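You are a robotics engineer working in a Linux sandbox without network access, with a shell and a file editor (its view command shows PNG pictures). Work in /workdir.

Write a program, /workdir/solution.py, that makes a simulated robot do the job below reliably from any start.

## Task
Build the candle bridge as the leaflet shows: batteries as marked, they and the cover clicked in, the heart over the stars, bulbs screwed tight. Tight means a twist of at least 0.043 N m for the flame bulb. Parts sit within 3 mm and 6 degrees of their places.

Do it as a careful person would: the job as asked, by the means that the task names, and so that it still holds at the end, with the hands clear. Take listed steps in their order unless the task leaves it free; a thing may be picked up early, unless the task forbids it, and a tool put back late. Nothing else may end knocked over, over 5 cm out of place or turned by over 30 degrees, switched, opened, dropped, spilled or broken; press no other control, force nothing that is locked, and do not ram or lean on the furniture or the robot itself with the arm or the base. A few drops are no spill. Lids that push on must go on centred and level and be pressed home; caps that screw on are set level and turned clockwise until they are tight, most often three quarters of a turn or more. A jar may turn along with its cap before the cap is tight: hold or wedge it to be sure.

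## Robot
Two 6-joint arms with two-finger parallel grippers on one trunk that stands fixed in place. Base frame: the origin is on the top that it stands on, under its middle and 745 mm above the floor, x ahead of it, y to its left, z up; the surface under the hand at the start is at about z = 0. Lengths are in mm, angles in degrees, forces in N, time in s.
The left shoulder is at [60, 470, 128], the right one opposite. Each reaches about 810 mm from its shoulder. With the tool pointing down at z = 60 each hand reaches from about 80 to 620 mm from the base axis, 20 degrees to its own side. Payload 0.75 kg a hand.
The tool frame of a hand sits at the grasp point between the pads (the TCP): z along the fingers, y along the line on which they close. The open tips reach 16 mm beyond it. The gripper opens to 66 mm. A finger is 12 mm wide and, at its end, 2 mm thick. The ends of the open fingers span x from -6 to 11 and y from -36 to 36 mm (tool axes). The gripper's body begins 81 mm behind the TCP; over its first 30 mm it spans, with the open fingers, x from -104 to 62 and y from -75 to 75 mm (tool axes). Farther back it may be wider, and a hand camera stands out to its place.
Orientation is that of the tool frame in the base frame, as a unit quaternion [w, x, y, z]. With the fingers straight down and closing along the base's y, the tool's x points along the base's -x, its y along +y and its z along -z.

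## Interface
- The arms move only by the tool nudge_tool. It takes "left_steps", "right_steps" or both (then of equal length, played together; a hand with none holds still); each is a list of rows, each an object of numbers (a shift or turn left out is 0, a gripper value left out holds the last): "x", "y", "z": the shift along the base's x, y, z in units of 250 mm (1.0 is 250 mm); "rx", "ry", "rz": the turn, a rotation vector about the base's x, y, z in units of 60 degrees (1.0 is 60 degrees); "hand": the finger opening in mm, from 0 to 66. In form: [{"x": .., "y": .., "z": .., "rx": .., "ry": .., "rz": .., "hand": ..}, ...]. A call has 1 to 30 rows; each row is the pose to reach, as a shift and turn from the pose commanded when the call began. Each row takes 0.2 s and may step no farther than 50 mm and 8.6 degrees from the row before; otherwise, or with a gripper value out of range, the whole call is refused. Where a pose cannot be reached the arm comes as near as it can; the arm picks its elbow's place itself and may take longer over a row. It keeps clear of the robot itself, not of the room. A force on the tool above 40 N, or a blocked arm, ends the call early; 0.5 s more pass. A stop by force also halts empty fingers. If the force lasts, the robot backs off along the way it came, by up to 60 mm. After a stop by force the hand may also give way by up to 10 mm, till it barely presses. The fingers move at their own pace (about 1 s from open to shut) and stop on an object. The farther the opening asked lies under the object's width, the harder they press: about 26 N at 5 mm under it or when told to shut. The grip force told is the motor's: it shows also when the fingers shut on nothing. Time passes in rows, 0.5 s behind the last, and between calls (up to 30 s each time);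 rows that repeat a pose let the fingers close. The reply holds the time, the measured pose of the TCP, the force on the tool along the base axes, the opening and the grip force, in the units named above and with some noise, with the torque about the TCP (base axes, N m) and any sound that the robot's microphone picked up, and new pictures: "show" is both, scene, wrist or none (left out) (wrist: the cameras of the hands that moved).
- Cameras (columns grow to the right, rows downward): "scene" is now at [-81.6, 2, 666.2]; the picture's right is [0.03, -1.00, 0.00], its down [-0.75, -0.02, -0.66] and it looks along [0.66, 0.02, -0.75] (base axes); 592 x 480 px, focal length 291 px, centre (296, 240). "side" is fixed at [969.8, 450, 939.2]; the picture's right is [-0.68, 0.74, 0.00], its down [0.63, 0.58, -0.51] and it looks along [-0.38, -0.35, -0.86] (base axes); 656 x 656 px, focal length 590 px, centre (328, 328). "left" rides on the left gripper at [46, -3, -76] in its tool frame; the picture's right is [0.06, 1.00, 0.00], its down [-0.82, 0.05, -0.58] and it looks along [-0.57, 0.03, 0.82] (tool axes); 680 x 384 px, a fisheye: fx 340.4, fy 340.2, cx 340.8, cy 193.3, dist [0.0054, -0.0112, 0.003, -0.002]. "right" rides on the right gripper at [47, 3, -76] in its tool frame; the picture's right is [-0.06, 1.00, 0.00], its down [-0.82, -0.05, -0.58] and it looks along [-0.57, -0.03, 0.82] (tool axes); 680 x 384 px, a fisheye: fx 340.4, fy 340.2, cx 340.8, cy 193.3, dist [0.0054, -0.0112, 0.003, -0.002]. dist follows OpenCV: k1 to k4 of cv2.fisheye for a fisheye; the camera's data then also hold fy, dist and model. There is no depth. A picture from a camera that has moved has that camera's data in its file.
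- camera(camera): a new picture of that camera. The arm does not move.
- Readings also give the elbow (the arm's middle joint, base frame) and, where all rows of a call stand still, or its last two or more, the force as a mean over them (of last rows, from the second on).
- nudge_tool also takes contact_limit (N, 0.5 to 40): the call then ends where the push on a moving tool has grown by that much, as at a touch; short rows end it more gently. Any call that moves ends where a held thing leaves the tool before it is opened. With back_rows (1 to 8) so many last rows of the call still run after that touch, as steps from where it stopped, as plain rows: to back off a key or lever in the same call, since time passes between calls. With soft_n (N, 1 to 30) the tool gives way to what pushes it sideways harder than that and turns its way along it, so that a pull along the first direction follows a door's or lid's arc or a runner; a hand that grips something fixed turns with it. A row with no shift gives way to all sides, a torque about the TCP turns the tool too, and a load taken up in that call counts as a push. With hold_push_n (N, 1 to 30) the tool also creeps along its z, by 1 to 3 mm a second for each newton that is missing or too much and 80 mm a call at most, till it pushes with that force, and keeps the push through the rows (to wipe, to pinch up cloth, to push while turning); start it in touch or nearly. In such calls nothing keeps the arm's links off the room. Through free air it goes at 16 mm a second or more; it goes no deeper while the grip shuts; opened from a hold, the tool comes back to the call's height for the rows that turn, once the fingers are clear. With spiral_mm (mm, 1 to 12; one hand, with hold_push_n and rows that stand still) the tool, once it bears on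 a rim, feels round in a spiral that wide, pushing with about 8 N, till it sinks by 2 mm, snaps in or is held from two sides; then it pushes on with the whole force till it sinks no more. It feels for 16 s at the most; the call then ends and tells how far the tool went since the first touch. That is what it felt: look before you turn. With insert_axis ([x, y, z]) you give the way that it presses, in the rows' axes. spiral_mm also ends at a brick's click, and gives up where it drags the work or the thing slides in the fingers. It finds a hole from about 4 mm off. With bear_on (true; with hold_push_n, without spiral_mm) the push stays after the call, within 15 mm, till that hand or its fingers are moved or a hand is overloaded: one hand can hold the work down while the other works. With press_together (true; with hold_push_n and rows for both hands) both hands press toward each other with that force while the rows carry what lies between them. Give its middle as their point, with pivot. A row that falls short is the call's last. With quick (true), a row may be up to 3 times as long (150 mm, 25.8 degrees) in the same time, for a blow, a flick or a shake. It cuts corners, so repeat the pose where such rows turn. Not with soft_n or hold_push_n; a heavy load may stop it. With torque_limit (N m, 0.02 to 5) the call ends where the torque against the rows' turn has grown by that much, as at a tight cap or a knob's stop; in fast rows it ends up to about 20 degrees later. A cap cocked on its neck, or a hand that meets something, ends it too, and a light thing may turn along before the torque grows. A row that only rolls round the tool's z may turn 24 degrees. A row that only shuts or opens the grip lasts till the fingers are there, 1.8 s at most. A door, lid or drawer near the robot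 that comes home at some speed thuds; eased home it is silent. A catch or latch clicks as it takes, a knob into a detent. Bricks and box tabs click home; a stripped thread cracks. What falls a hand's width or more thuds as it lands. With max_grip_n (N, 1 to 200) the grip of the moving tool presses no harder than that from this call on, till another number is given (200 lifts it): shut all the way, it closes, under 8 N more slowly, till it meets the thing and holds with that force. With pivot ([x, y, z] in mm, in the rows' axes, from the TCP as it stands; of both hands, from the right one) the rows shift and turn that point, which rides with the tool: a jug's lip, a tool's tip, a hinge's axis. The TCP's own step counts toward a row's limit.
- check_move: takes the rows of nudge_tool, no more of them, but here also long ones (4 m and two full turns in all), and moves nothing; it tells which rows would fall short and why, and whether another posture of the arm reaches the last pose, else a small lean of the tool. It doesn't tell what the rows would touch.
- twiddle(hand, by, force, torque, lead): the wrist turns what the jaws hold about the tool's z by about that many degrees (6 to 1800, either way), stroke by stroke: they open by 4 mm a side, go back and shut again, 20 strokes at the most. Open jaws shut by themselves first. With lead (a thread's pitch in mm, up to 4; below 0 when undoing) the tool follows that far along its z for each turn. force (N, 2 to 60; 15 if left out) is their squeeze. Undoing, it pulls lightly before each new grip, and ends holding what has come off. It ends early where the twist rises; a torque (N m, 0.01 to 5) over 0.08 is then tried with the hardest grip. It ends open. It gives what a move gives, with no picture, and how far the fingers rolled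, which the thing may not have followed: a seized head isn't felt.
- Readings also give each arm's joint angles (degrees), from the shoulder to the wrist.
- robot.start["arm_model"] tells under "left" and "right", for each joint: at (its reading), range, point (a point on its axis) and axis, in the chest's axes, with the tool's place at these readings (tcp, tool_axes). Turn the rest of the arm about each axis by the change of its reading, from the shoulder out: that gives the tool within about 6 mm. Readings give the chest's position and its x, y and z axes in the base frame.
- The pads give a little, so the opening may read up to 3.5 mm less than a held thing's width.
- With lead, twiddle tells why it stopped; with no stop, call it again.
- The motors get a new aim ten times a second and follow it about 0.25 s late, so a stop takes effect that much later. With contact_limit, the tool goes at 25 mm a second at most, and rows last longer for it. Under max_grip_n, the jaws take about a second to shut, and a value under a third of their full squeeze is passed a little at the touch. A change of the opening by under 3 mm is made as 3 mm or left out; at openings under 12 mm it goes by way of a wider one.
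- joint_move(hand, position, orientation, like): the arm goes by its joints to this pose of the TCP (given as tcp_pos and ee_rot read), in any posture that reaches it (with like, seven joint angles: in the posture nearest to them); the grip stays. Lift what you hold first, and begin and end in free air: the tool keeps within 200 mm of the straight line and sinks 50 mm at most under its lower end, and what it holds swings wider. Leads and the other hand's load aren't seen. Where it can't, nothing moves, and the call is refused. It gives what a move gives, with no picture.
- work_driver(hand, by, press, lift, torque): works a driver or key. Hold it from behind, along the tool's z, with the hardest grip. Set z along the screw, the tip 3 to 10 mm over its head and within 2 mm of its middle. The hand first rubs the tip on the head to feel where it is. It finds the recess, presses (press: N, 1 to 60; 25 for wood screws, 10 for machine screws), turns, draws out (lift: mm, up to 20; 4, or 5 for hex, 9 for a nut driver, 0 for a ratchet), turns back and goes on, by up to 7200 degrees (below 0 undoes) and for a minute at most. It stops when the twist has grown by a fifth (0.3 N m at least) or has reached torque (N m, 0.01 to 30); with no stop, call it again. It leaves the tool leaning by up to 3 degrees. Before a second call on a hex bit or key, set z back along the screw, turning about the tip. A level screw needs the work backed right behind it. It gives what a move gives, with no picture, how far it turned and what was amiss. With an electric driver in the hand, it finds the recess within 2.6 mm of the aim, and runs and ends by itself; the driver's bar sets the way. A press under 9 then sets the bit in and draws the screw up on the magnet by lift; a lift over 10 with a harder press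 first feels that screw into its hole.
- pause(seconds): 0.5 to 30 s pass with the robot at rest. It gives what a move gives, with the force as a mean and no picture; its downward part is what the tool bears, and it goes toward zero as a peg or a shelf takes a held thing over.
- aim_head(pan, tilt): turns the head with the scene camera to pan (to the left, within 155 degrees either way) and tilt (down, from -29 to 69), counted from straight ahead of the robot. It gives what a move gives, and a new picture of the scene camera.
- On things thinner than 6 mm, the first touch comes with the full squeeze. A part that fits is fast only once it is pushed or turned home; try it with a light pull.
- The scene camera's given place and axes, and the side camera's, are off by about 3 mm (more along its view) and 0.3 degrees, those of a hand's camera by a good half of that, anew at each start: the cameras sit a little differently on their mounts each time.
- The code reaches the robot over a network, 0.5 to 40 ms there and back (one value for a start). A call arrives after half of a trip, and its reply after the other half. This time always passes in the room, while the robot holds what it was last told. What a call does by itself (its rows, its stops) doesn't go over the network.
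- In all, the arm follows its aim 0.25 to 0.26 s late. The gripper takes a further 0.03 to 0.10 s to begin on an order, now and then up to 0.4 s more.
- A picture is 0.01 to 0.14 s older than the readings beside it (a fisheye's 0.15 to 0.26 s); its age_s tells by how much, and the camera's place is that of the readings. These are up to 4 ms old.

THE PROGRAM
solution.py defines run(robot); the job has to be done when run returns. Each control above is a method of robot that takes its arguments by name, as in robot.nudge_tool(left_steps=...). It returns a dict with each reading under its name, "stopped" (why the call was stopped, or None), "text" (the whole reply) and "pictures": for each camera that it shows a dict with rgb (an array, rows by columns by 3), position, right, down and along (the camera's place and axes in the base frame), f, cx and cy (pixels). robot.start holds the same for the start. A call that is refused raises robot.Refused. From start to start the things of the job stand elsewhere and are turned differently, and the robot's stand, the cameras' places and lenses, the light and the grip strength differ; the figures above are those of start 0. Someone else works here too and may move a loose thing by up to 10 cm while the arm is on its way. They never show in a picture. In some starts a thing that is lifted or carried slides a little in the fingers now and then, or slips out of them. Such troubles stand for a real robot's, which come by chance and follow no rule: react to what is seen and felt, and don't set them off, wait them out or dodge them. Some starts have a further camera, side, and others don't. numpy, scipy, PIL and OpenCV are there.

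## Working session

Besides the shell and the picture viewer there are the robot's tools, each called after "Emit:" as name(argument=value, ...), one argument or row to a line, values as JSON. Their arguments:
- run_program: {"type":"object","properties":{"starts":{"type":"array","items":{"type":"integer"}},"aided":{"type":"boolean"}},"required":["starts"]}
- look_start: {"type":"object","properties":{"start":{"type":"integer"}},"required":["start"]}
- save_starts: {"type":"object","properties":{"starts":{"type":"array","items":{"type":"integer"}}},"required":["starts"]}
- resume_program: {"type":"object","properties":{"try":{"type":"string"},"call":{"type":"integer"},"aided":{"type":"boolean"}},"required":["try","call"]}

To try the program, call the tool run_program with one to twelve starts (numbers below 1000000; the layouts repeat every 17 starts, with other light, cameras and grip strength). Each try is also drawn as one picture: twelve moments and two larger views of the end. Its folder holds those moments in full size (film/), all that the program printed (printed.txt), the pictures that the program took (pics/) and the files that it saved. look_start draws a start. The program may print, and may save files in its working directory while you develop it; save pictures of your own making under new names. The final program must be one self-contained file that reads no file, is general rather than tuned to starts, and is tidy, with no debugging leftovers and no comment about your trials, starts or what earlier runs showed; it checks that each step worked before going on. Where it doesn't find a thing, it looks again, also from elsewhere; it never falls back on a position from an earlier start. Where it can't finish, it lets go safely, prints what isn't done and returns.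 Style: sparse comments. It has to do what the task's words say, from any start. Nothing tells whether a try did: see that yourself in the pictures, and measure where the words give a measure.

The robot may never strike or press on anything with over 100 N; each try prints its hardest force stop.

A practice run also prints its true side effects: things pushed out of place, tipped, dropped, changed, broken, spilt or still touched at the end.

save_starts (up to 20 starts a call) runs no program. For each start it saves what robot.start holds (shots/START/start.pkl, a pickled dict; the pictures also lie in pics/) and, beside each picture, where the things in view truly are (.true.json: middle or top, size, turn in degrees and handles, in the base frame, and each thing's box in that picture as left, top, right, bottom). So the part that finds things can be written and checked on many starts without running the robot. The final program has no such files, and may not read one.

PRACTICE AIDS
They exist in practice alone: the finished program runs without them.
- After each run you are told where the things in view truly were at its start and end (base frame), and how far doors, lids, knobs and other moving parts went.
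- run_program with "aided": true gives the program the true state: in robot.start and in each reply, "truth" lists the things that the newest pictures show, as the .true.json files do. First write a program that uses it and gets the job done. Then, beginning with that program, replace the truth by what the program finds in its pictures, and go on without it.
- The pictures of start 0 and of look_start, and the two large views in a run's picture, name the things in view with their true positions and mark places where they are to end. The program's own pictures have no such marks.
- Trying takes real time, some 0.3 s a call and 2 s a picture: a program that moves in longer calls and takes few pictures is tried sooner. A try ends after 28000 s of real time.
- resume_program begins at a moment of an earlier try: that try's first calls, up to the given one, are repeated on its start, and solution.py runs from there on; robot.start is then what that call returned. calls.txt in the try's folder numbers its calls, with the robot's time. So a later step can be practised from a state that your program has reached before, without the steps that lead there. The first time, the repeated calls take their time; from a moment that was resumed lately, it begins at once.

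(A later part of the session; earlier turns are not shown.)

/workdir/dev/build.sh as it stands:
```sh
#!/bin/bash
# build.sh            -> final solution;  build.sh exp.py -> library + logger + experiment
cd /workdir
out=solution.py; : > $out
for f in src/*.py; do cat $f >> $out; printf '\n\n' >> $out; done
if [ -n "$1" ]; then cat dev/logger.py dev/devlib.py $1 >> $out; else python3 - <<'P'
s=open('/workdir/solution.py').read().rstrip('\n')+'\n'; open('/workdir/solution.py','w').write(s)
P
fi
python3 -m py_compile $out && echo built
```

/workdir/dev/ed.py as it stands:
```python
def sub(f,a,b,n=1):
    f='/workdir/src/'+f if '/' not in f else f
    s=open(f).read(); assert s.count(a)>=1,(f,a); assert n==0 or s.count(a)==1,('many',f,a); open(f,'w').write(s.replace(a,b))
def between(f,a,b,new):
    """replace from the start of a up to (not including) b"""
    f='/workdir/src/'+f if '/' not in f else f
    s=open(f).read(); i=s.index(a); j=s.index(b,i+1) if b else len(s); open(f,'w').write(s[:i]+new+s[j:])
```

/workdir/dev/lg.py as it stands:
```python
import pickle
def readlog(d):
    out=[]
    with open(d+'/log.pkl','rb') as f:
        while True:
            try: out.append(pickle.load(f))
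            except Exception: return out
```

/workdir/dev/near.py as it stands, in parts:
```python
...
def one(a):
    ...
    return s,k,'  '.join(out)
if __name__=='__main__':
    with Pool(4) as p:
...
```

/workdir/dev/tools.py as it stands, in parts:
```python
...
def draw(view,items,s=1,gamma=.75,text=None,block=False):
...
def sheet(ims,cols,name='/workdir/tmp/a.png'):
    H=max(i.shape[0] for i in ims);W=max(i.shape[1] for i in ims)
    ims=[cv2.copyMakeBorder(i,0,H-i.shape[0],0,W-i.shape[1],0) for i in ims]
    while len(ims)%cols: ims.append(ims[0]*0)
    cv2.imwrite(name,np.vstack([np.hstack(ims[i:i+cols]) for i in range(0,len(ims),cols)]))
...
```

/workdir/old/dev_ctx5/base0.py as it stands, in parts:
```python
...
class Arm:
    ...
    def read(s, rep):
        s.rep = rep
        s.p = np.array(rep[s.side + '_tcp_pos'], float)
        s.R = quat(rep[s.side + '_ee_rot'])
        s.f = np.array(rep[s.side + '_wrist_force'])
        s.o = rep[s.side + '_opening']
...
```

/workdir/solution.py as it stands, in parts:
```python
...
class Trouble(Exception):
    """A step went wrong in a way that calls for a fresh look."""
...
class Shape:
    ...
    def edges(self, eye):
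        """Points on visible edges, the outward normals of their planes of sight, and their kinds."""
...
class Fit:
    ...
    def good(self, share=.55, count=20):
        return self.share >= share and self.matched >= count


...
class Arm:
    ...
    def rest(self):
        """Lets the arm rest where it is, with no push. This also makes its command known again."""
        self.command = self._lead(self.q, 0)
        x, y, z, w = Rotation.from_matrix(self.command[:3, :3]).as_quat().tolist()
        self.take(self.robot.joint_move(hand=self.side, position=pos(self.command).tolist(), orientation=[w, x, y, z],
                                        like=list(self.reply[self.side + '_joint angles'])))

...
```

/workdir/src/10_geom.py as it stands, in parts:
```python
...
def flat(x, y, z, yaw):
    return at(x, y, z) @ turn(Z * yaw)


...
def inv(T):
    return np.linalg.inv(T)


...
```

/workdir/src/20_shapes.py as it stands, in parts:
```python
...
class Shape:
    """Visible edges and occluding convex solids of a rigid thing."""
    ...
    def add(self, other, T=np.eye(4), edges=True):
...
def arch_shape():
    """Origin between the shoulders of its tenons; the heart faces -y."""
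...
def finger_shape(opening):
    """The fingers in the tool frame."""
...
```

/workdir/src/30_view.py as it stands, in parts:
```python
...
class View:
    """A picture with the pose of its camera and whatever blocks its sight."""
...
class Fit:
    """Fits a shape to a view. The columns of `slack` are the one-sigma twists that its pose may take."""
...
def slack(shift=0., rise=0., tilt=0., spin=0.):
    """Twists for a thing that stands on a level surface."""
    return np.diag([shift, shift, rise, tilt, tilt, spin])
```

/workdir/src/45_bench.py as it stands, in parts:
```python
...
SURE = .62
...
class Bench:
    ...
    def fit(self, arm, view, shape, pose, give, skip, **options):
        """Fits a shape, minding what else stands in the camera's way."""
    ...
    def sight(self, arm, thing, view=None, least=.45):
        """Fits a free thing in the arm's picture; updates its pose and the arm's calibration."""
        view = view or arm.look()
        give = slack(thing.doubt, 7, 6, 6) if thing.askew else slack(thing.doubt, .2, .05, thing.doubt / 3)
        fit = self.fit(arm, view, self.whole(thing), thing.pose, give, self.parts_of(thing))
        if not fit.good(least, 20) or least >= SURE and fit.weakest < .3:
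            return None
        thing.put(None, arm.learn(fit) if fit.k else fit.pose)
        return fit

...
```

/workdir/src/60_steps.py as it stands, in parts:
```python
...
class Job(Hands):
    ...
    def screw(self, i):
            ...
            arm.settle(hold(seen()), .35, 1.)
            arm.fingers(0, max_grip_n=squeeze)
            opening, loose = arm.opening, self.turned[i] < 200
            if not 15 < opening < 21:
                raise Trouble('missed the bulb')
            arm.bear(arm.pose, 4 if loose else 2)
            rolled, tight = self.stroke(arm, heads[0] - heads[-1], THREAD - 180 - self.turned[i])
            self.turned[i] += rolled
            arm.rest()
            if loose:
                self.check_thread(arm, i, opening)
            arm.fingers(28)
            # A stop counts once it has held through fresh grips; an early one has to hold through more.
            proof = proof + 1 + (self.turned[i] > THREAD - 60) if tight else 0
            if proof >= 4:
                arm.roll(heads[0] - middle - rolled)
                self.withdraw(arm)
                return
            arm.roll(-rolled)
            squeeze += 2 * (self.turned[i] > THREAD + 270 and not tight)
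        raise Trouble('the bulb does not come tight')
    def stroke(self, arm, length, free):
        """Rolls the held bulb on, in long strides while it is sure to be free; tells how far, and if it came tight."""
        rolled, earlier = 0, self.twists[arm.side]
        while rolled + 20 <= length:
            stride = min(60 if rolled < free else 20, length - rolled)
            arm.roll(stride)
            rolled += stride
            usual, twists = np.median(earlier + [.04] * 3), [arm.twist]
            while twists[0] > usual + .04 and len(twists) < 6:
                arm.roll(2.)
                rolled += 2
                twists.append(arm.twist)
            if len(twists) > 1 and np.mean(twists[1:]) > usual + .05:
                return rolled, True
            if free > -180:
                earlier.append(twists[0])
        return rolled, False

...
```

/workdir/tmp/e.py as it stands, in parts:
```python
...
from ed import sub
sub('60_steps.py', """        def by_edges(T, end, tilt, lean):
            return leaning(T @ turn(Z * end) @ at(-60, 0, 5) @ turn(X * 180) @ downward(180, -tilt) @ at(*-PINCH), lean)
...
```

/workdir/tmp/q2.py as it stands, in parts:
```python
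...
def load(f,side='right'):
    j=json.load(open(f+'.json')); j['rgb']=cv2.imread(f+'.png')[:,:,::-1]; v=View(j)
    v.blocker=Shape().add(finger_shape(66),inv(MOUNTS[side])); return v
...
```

```bash
kill -- -$(cat /tmp/bash_jobs.1000/cf23dfee0883/pid); cd /workdir; python3 - <<'P'
s=open('dev/near.py').read()
s=s[:s.index("if __name__")]+"import gc\nfor s in (102,104,74,78):\n    for k in range(5): print(*one((s,k)),flush=True); gc.collect()\n"
open('dev/near.py','w').write(s)
P
time timeout 400 python3 dev/near.py
```

```text
102 0 0.90/0.44 n116 d0.0  0.90/0.44 n116 d0.0  0.90/0.44 n116 d0.0  0.90/0.44 n116 d0.0  | 0.68/0.56 e3  | 0.82/0.45 e3  | 0.89/0.66 e1  | 0.47/0.16 e12
102 1 0.88/0.76 n123 d0.0  0.88/0.76 n123 d0.0  0.88/0.76 n123 d0.0  0.88/0.76 n123 d0.0  | 0.67/0.55 e2  | 0.82/0.55 e4  | 0.86/0.82 e0  | 0.48/0.29 e13
102 2 0.93/0.89 n125 d0.0  0.93/0.89 n125 d0.0  0.93/0.89 n125 d0.0  0.93/0.89 n125 d0.0  | 0.73/0.57 e2  | 0.81/0.63 e5  | 0.93/0.89 e0  | 0.48/0.17 e12
102 3 0.96/0.76 n113 d0.0  0.96/0.76 n113 d0.0  0.96/0.76 n113 d0.0  0.96/0.76 n113 d0.0  | 0.92/0.87 e1  | 0.87/0.30 e3  | 0.92/0.88 e1  | 0.47/0.16 e13
102 4 0.91/0.49 n116 d0.0  0.91/0.49 n116 d0.0  0.91/0.49 n116 d0.0  0.91/0.49 n116 d0.0  | 0.68/0.60 e2  | 0.79/0.28 e3  | 0.87/0.83 e0  | 0.46/0.32 e13
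104 0 0.89/0.47 n155 d0.0  0.89/0.47 n155 d0.0  0.89/0.47 n155 d0.0  0.89/0.47 n155 d0.0  | 0.71/0.48 e4  | 0.85/0.34 e1  | 0.91/0.82 e1  | 0.45/0.16 e13
104 1 0.89/0.44 n117 d0.0  0.89/0.44 n117 d0.0  0.89/0.44 n117 d0.0  0.89/0.44 n117 d0.0  | 0.86/0.71 e1  | 0.80/0.42 e3  | 0.86/0.71 e1  | 0.45/0.18 e12
104 2 0.83/0.33 n155 d0.0  0.83/0.33 n155 d0.0  0.83/0.33 n155 d0.0  0.83/0.33 n155 d0.0  | 0.44/0.07 e20  | 0.82/0.55 e1  | 0.90/0.78 e2  | 0.47/0.16 e13
104 3 0.89/0.41 n114 d0.0  0.89/0.41 n114 d0.0  0.89/0.41 n114 d0.0  0.89/0.41 n114 d0.0  | 0.26/0.22 e34  | 0.75/0.52 e3  | 0.90/0.78 e1  | 0.50/0.17 e13
104 4 0.93/0.81 n111 d0.0  0.93/0.81 n111 d0.0  0.93/0.81 n111 d0.0  0.93/0.81 n111 d0.0  | 0.26/0.14 e26  | 0.68/0.54 e5  | 0.88/0.74 e1  | 0.40/0.17 e13
74 0 0.86/0.62 n138 d0.0  0.86/0.62 n138 d0.0  0.86/0.62 n138 d0.0  0.86/0.62 n138 d0.0  | 0.63/0.38 e3  | 0.54/0.25 e14  | 0.86/0.62 e0  | 0.48/0.20 e13
74 1 0.84/0.61 n138 d0.0  0.84/0.61 n138 d0.0  0.84/0.61 n138 d0.0  0.84/0.61 n138 d0.0  | 0.32/0.08 e14  | 0.62/0.39 e6  | 0.84/0.65 e0  | 0.44/0.18 e13
74 2 0.87/0.62 n140 d0.0  0.87/0.62 n140 d0.0  0.87/0.62 n140 d0.0  0.87/0.62 n140 d0.0  | 0.41/0.09 e18  | 0.55/0.37 e13  | 0.87/0.62 e0  | 0.48/0.16 e14
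74 3 0.87/0.76 n286 d0.0  0.87/0.76 n286 d0.0  0.87/0.76 n286 d0.0  0.87/0.76 n286 d0.0  | 0.84/0.65 e0  | 0.36/0.24 e21  | 0.87/0.73 e0  | 0.87/0.76 e0
74 4 0.83/0.62 n136 d0.0  0.83/0.62 n136 d0.0  0.83/0.62 n136 d0.0  0.83/0.62 n136 d0.0  | 0.29/0.07 e12  | 0.78/0.33 e5  | 0.82/0.65 e0  | 0.43/0.11 e13
78 0 0.92/0.59 n121 d0.0  0.92/0.59 n121 d0.0  0.92/0.59 n121 d0.0  0.92/0.59 n121 d0.0  | 0.69/0.47 e3  | 0.84/0.63 e4  | 0.86/0.81 e1  | 0.52/0.17 e12
78 1 0.88/0.44 n124 d0.0  0.88/0.44 n124 d0.0  0.88/0.44 n124 d0.0  0.88/0.44 n124 d0.0  | 0.65/0.54 e3  | 0.85/0.75 e4  | 0.87/0.56 e0  | 0.49/0.17 e13
78 2 0.84/0.36 n117 d0.0  0.84/0.36 n117 d0.0  0.84/0.36 n117 d0.0  0.84/0.36 n117 d0.0  | 0.69/0.58 e2  | 0.80/0.42 e3  | 0.83/0.71 e1  | 0.46/0.12 e13
78 3 0.87/0.60 n119 d0.0  0.87/0.60 n119 d0.0  0.87/0.60 n119 d0.0  0.87/0.60 n119 d0.0  | 0.71/0.54 e2  | 0.82/0.40 e4  | 0.89/0.79 e0  | 0.53/0.32 e13
78 4 0.86/0.49 n123 d0.0  0.86/0.49 n123 d0.0  0.86/0.49 n123 d0.0  0.86/0.49 n123 d0.0  | 0.85/0.83 e1  | 0.82/0.61 e4  | 0.85/0.82 e0  | 0.48/0.10 e13
real	0m50.362s
user	0m45.225s
sys	0m3.400s
```

```bash
cd /workdir; cat runs/045_start104/printed.txt; cat dev/replay.py | head -40; grep -n "camera" runs/045_start104/calls.txt | sed -n 18,48p; ls runs/045_start104/pics | head -70 | tail -40; ls runs/045_start104
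```

```text
arch: the arch is not where it was
arch: the arch is not where it was
the candle bridge is built
"""replay(run, first, last): runs steps on logged replies (code must make the same calls)"""
import sys; sys.path.insert(0,'/workdir/dev')
import tools; from tools import *
class Tape:
    class Refused(Exception): pass
    def __init__(s,log,n): s.log,s.n,s.start=log,n,log[0][2]
    def __getattr__(s,name):
        def call(**k):
            s.n+=1
            if s.log[s.n][0]!=name: raise EOFError('diverged at %d: %s vs %s'%(s.n,name,s.log[s.n][0]))
            return s.log[s.n][2]
        return call
def replay(run,names,log=None):
    log=log or list(readlog('/workdir/runs/'+run))
    order=[l[5:].strip() for l in open(f'/workdir/runs/{run}/notes.txt') if l.startswith('STEP')]
    for name in names:
        job=loadjob(run+'/'+order[order.index(name)-1].replace(' ','_')); job.robot=job.left.robot=job.right.robot=Tape(log,job._call)
        try: job.attempt(name,dict(job.steps())[name],1)
        except EOFError as e: print(run,name,e)
        yield job
def caller(k=2): return sys._getframe(k).f_code.co_name
113:113 173.3 s camera
116:116 179.2 s camera
118:118 181.3 s camera
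132:132 203.6 s camera
134:134 205.6 s camera
145:145 220.5 s camera
149:149 230.7 s camera
151:151 234.4 s camera
153:153 236.2 s camera
167:167 259.7 s camera
170:170 267.4 s camera
172:172 271.1 s camera
182:182 281.9 s camera
201:201 305.3 s camera
205:205 315.8 s camera
210:210 333.5 s camera
215:215 351.3 s camera
217:217 353.5 s camera
221:221 357.1 s camera
223:223 359.3 s camera
227:227 362.9 s camera
229:229 365.1 s camera
239:239 378.4 s camera
243:243 391.6 s camera
255:255 404.9 s camera
262:262 414.2 s camera
269:269 429.9 s camera
272:272 439.4 s camera
274:274 444.2 s camera
284:284 456.7 s camera
286:286 462.2 s camera
067_right.json
067_right.png
069_right.json
069_right.png
090_right.json
090_right.png
093_right.json
093_right.png
096_right.json
096_right.png
1011_left.json
1011_left.png
1013_left.json
1013_left.png
1026_left.json
1026_left.png
1028_left.json
1028_left.png
1030_left.json
1030_left.png
1052_left.json
1052_left.png
1055_left.json
1055_left.png
1060_left.json
1060_left.png
1081_left.json
1081_left.png
1086_left.json
1086_left.png
1103_left.json
1103_left.png
1125_left.json
1125_left.png
113_right.json
113_right.png
1151_left.json
1151_left.png
116_right.json
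116_right.png
calls.txt
film
film.png
pics
printed.txt
solution.py
```

```bash
cd /workdir; cat runs/045_start104/pics/217_right.json; ls runs/045_start104/pics | grep -E "^2[0-3][0-9]_.*png"; cat > dev/near2.py <<'P'
import sys,gc; sys.path.insert(0,'/workdir/dev')
from tools import *
from PIL import Image
D=pickle.load(open('/workdir/runs/047_start104/close.pkl','rb'))
def mk(n):
    d=D[0]; j=json.load(open(f'/workdir/runs/045_start104/pics/{n}_right.json'))
    v=View.__new__(View); v.rgb=np.array(Image.open(f'/workdir/runs/045_start104/pics/{n}_right.png').convert('RGB')).astype(np.float32)
    v.pose=d['pose'].copy(); v.f=d['f']; v.centre=d['centre']; v.dist=d['dist']
    v.log=np.log(cv2.GaussianBlur(v.rgb,(0,0),.8)+12); v.blocker=Shape().add(finger_shape(d['opening']),inv(d['mount'])); v.doubt=d['doubt']; v._slopes={}
    return v
rng=np.random.default_rng(0); ims=[]
for n in (217,223,229):
    out=[]
    for k in range(6):
        f=Fit(mk(n),arch_shape(),D[0]['prior']@flat(*rng.normal(size=2)*2*(k>0),0,0),slack(3,.2,.05,1))
        out.append('%.2f/%.2f'%(f.share,f.weakest))
        if k==0: ims.append(draw(f.view,[f],text=str(n)))
        gc.collect()
    print(n,*out,flush=True)
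sheet(ims,2)
P
timeout 300 python3 dev/near2.py
```

```text
201_left.png
203_left.png
214_left.png
234_left.png
239_right.pngcat: runs/045_start104/pics/217_right.json: No such file or directory
Traceback (most recent call last):
  File "/workdir/dev/near2.py", line 15, in <module>
    f=Fit(mk(n),arch_shape(),D[0]['prior']@flat(*rng.normal(size=2)*2*(k>0),0,0),slack(3,.2,.05,1))
          ~~^^^
  File "/workdir/dev/near2.py", line 6, in mk
    d=D[0]; j=json.load(open(f'/workdir/runs/045_start104/pics/{n}_right.json'))
                        ~~~~^^^^^^^^^^^^^^^^^^^^^^^^^^^^^^^^^^^^^^^^^^^^^^^^^^^
FileNotFoundError: [Errno 2] No such file or directory: '/workdir/runs/045_start104/pics/217_right.json'
```

```bash
cd /workdir; ls runs/045_start104/pics | grep png | sort -n | sed -n 15,60p | tr '\n' ' '; ls runs/045_start104/pics | wc -l; sed -n 205,245p runs/045_start104/calls.txt | tr '\n' ';'
```

```text
053_right.png 067_right.png 069_right.png 090_right.png 093_right.png 096_right.png 113_right.png 116_right.png 136_right.png 140_right.png 142_right.png 158_right.png 160_right.png 172_right.png 177_right.png 179_right.png 181_right.png 197_left.png 201_left.png 203_left.png 214_left.png 234_left.png 239_right.png 245_right.png 251_right.png 253_right.png 257_right.png 259_right.png 263_right.png 265_right.png 276_left.png 281_left.png 293_left.png 301_left.png 308_left.png 312_left.png 314_left.png 324_left.png 327_left.png 329_left.png 350_left.png 354_left.png 357_left.png 365_left.png 369_left.png 371_left.png 358
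205 315.8 s camera;206 321.3 s nudge_tool;207 325.9 s nudge_tool;208 330.4 s nudge_tool;209 333.5 s nudge_tool;210 333.5 s camera;211 339.1 s nudge_tool;212 343.6 s nudge_tool;213 348.1 s nudge_tool;214 351.3 s nudge_tool;215 351.3 s camera;216 353.5 s nudge_tool;217 353.5 s camera;218 354.6 s joint_move;219 355.3 s joint_move;220 357.1 s nudge_tool;221 357.1 s camera;222 359.3 s nudge_tool;223 359.3 s camera;224 360.4 s joint_move;225 361.1 s joint_move;226 362.9 s nudge_tool;227 362.9 s camera;228 365.1 s nudge_tool;229 365.1 s camera;230 367.2 s nudge_tool;231 368.3 s nudge_tool;232 370.4 s nudge_tool;233 371.6 s nudge_tool;234 372.7 s nudge_tool;235 373.8 s nudge_tool;236 375.0 s nudge_tool;237 376.5 s nudge_tool;238 378.4 s nudge_tool;239 378.4 s camera;240 383.9 s nudge_tool;241 388.4 s nudge_tool;242 391.6 s nudge_tool;243 391.6 s camera;244 393.7 s nudge_tool;245 394.8 s nudge_tool;
```

```bash
cd /workdir; sed -i 's/(217,223,229)/(253,259,265)/' dev/near2.py; timeout 300 python3 dev/near2.py
```

```text
253 0.94/0.75 0.94/0.75 0.94/0.75 0.94/0.75 0.95/0.75 0.94/0.75
259 0.84/0.29 0.82/0.28 0.84/0.29 0.85/0.29 0.84/0.29 0.84/0.29
265 0.84/0.29 0.76/0.31 0.84/0.29 0.83/0.29 0.83/0.29 0.85/0.29
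```

View /workdir/tmp/a.png

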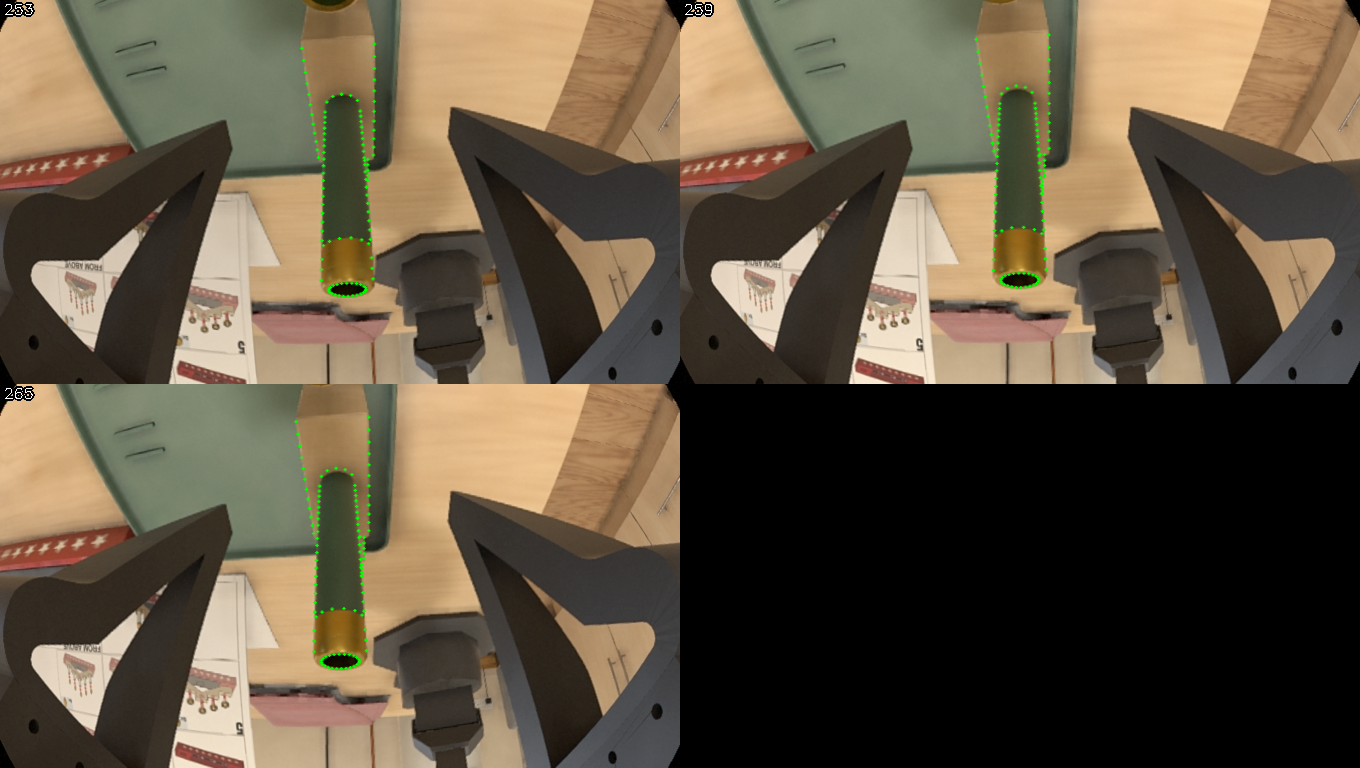

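```bash
cd /workdir; python3 - <<'P'
import sys; sys.path.insert(0,'dev')
from ed import sub
sub('45_bench.py',"""        if not fit.good(least, 20) or least >= SURE and fit.weakest < .3:
            return None
""","""        # A thing that has slid lengthwise still fits its long edges. The arch, seen end-on, shows few others.
        slid = least >= SURE and fit.weakest < (.15 if thing.kind == 'arch' else .3)
        if slid or not fit.good(least, 20):
            return None
""")
sub('60_steps.py',"""            arm.rest()
            if loose:
""","""            arm.rest()
            if arm.opening < 15:
                raise Trouble('the bulb rolled out of the fingers')
            if loose:
""")
sub('60_steps.py',"while rolled + 20 <= length:","while rolled + 20 <= length and arm.opening > 15:")
P
dev/build.sh; diff old/solution_045.py solution.py; awk 'length>120' solution.py | wc -l; sed -n 1,25p dev/mock.py
```

```text
built
1161c1161,1163
<         if not fit.good(least, 20) or least >= SURE and fit.weakest < .3:
---
>         # A thing that has slid lengthwise still fits its long edges. The arch, seen end-on, shows few others.
>         slid = least >= SURE and fit.weakest < (.15 if thing.kind == 'arch' else .3)
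>         if slid or not fit.good(least, 20):
2104a2107,2108
>             if arm.opening < 15:
>                 raise Trouble('the bulb rolled out of the fingers')
2121c2125
<         while rolled + 20 <= length:
---
>         while rolled + 20 <= length and arm.opening > 15:
0
"""Kinematic dry run: perfect arms, fits that return their prior.  mock.py layouts [-v] [-p dx]"""
import sys; sys.path.insert(0,'/workdir/dev')
import tools; from tools import *
G=vars(tools); np.set_printoptions(precision=0)
L=pickle.load(open('/workdir/tmp/layouts.pkl','rb')); START=pickle.load(open('/workdir/shots/0/start.pkl','rb'))
V='-v' in sys.argv; DX=float(sys.argv[sys.argv.index('-p')+1]) if '-p' in sys.argv else 0
SEED=int(sys.argv[sys.argv.index('-s')+1]) if '-s' in sys.argv else 0
def who(k=2,n=2):
    f=sys._getframe(k); o=[]
    while f and len(o)<n:
        if f.f_code.co_name not in('<lambda>','fit','<listcomp>','<genexpr>'): o.append(f.f_code.co_name)
        f=f.f_back
    return '<'.join(o)
class Robot:
    start=START
    class Refused(Exception): pass
    def camera(s,camera): return {'pictures':START['pictures']}
    def aim_head(s,**k): return {'pictures':START['pictures']}
S={}
def note(*a): S['notes'].append(' '.join(map(str,a)))
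def finit(s,view,shape,pose,slack,camera=True,search=True):
    s.view,s.shape,s.prior,s.slack=view,shape,pose,slack; s.doubt=view.doubt if camera else np.zeros((6,0)); s.k=s.doubt.shape[1]
    s.basis=np.c_[-lever(pos(pose)-pos(view.pose))@s.doubt,slack]; s.z=np.zeros(s.basis.shape[1]); s.information=np.eye(len(s.z))
    s.seen=len(s._edges(s.z)[0]); s.matched=int(.8*s.seen); s.share=s.weakest=.8; s.camera,s.pose=view.pose,pose
    w=who(2,2)
```

```bash
cd /workdir; cp solution.py old/solution_048.py; rm -rf old/src_048; cp -r src old/src_048
```

```text
(no output)
```

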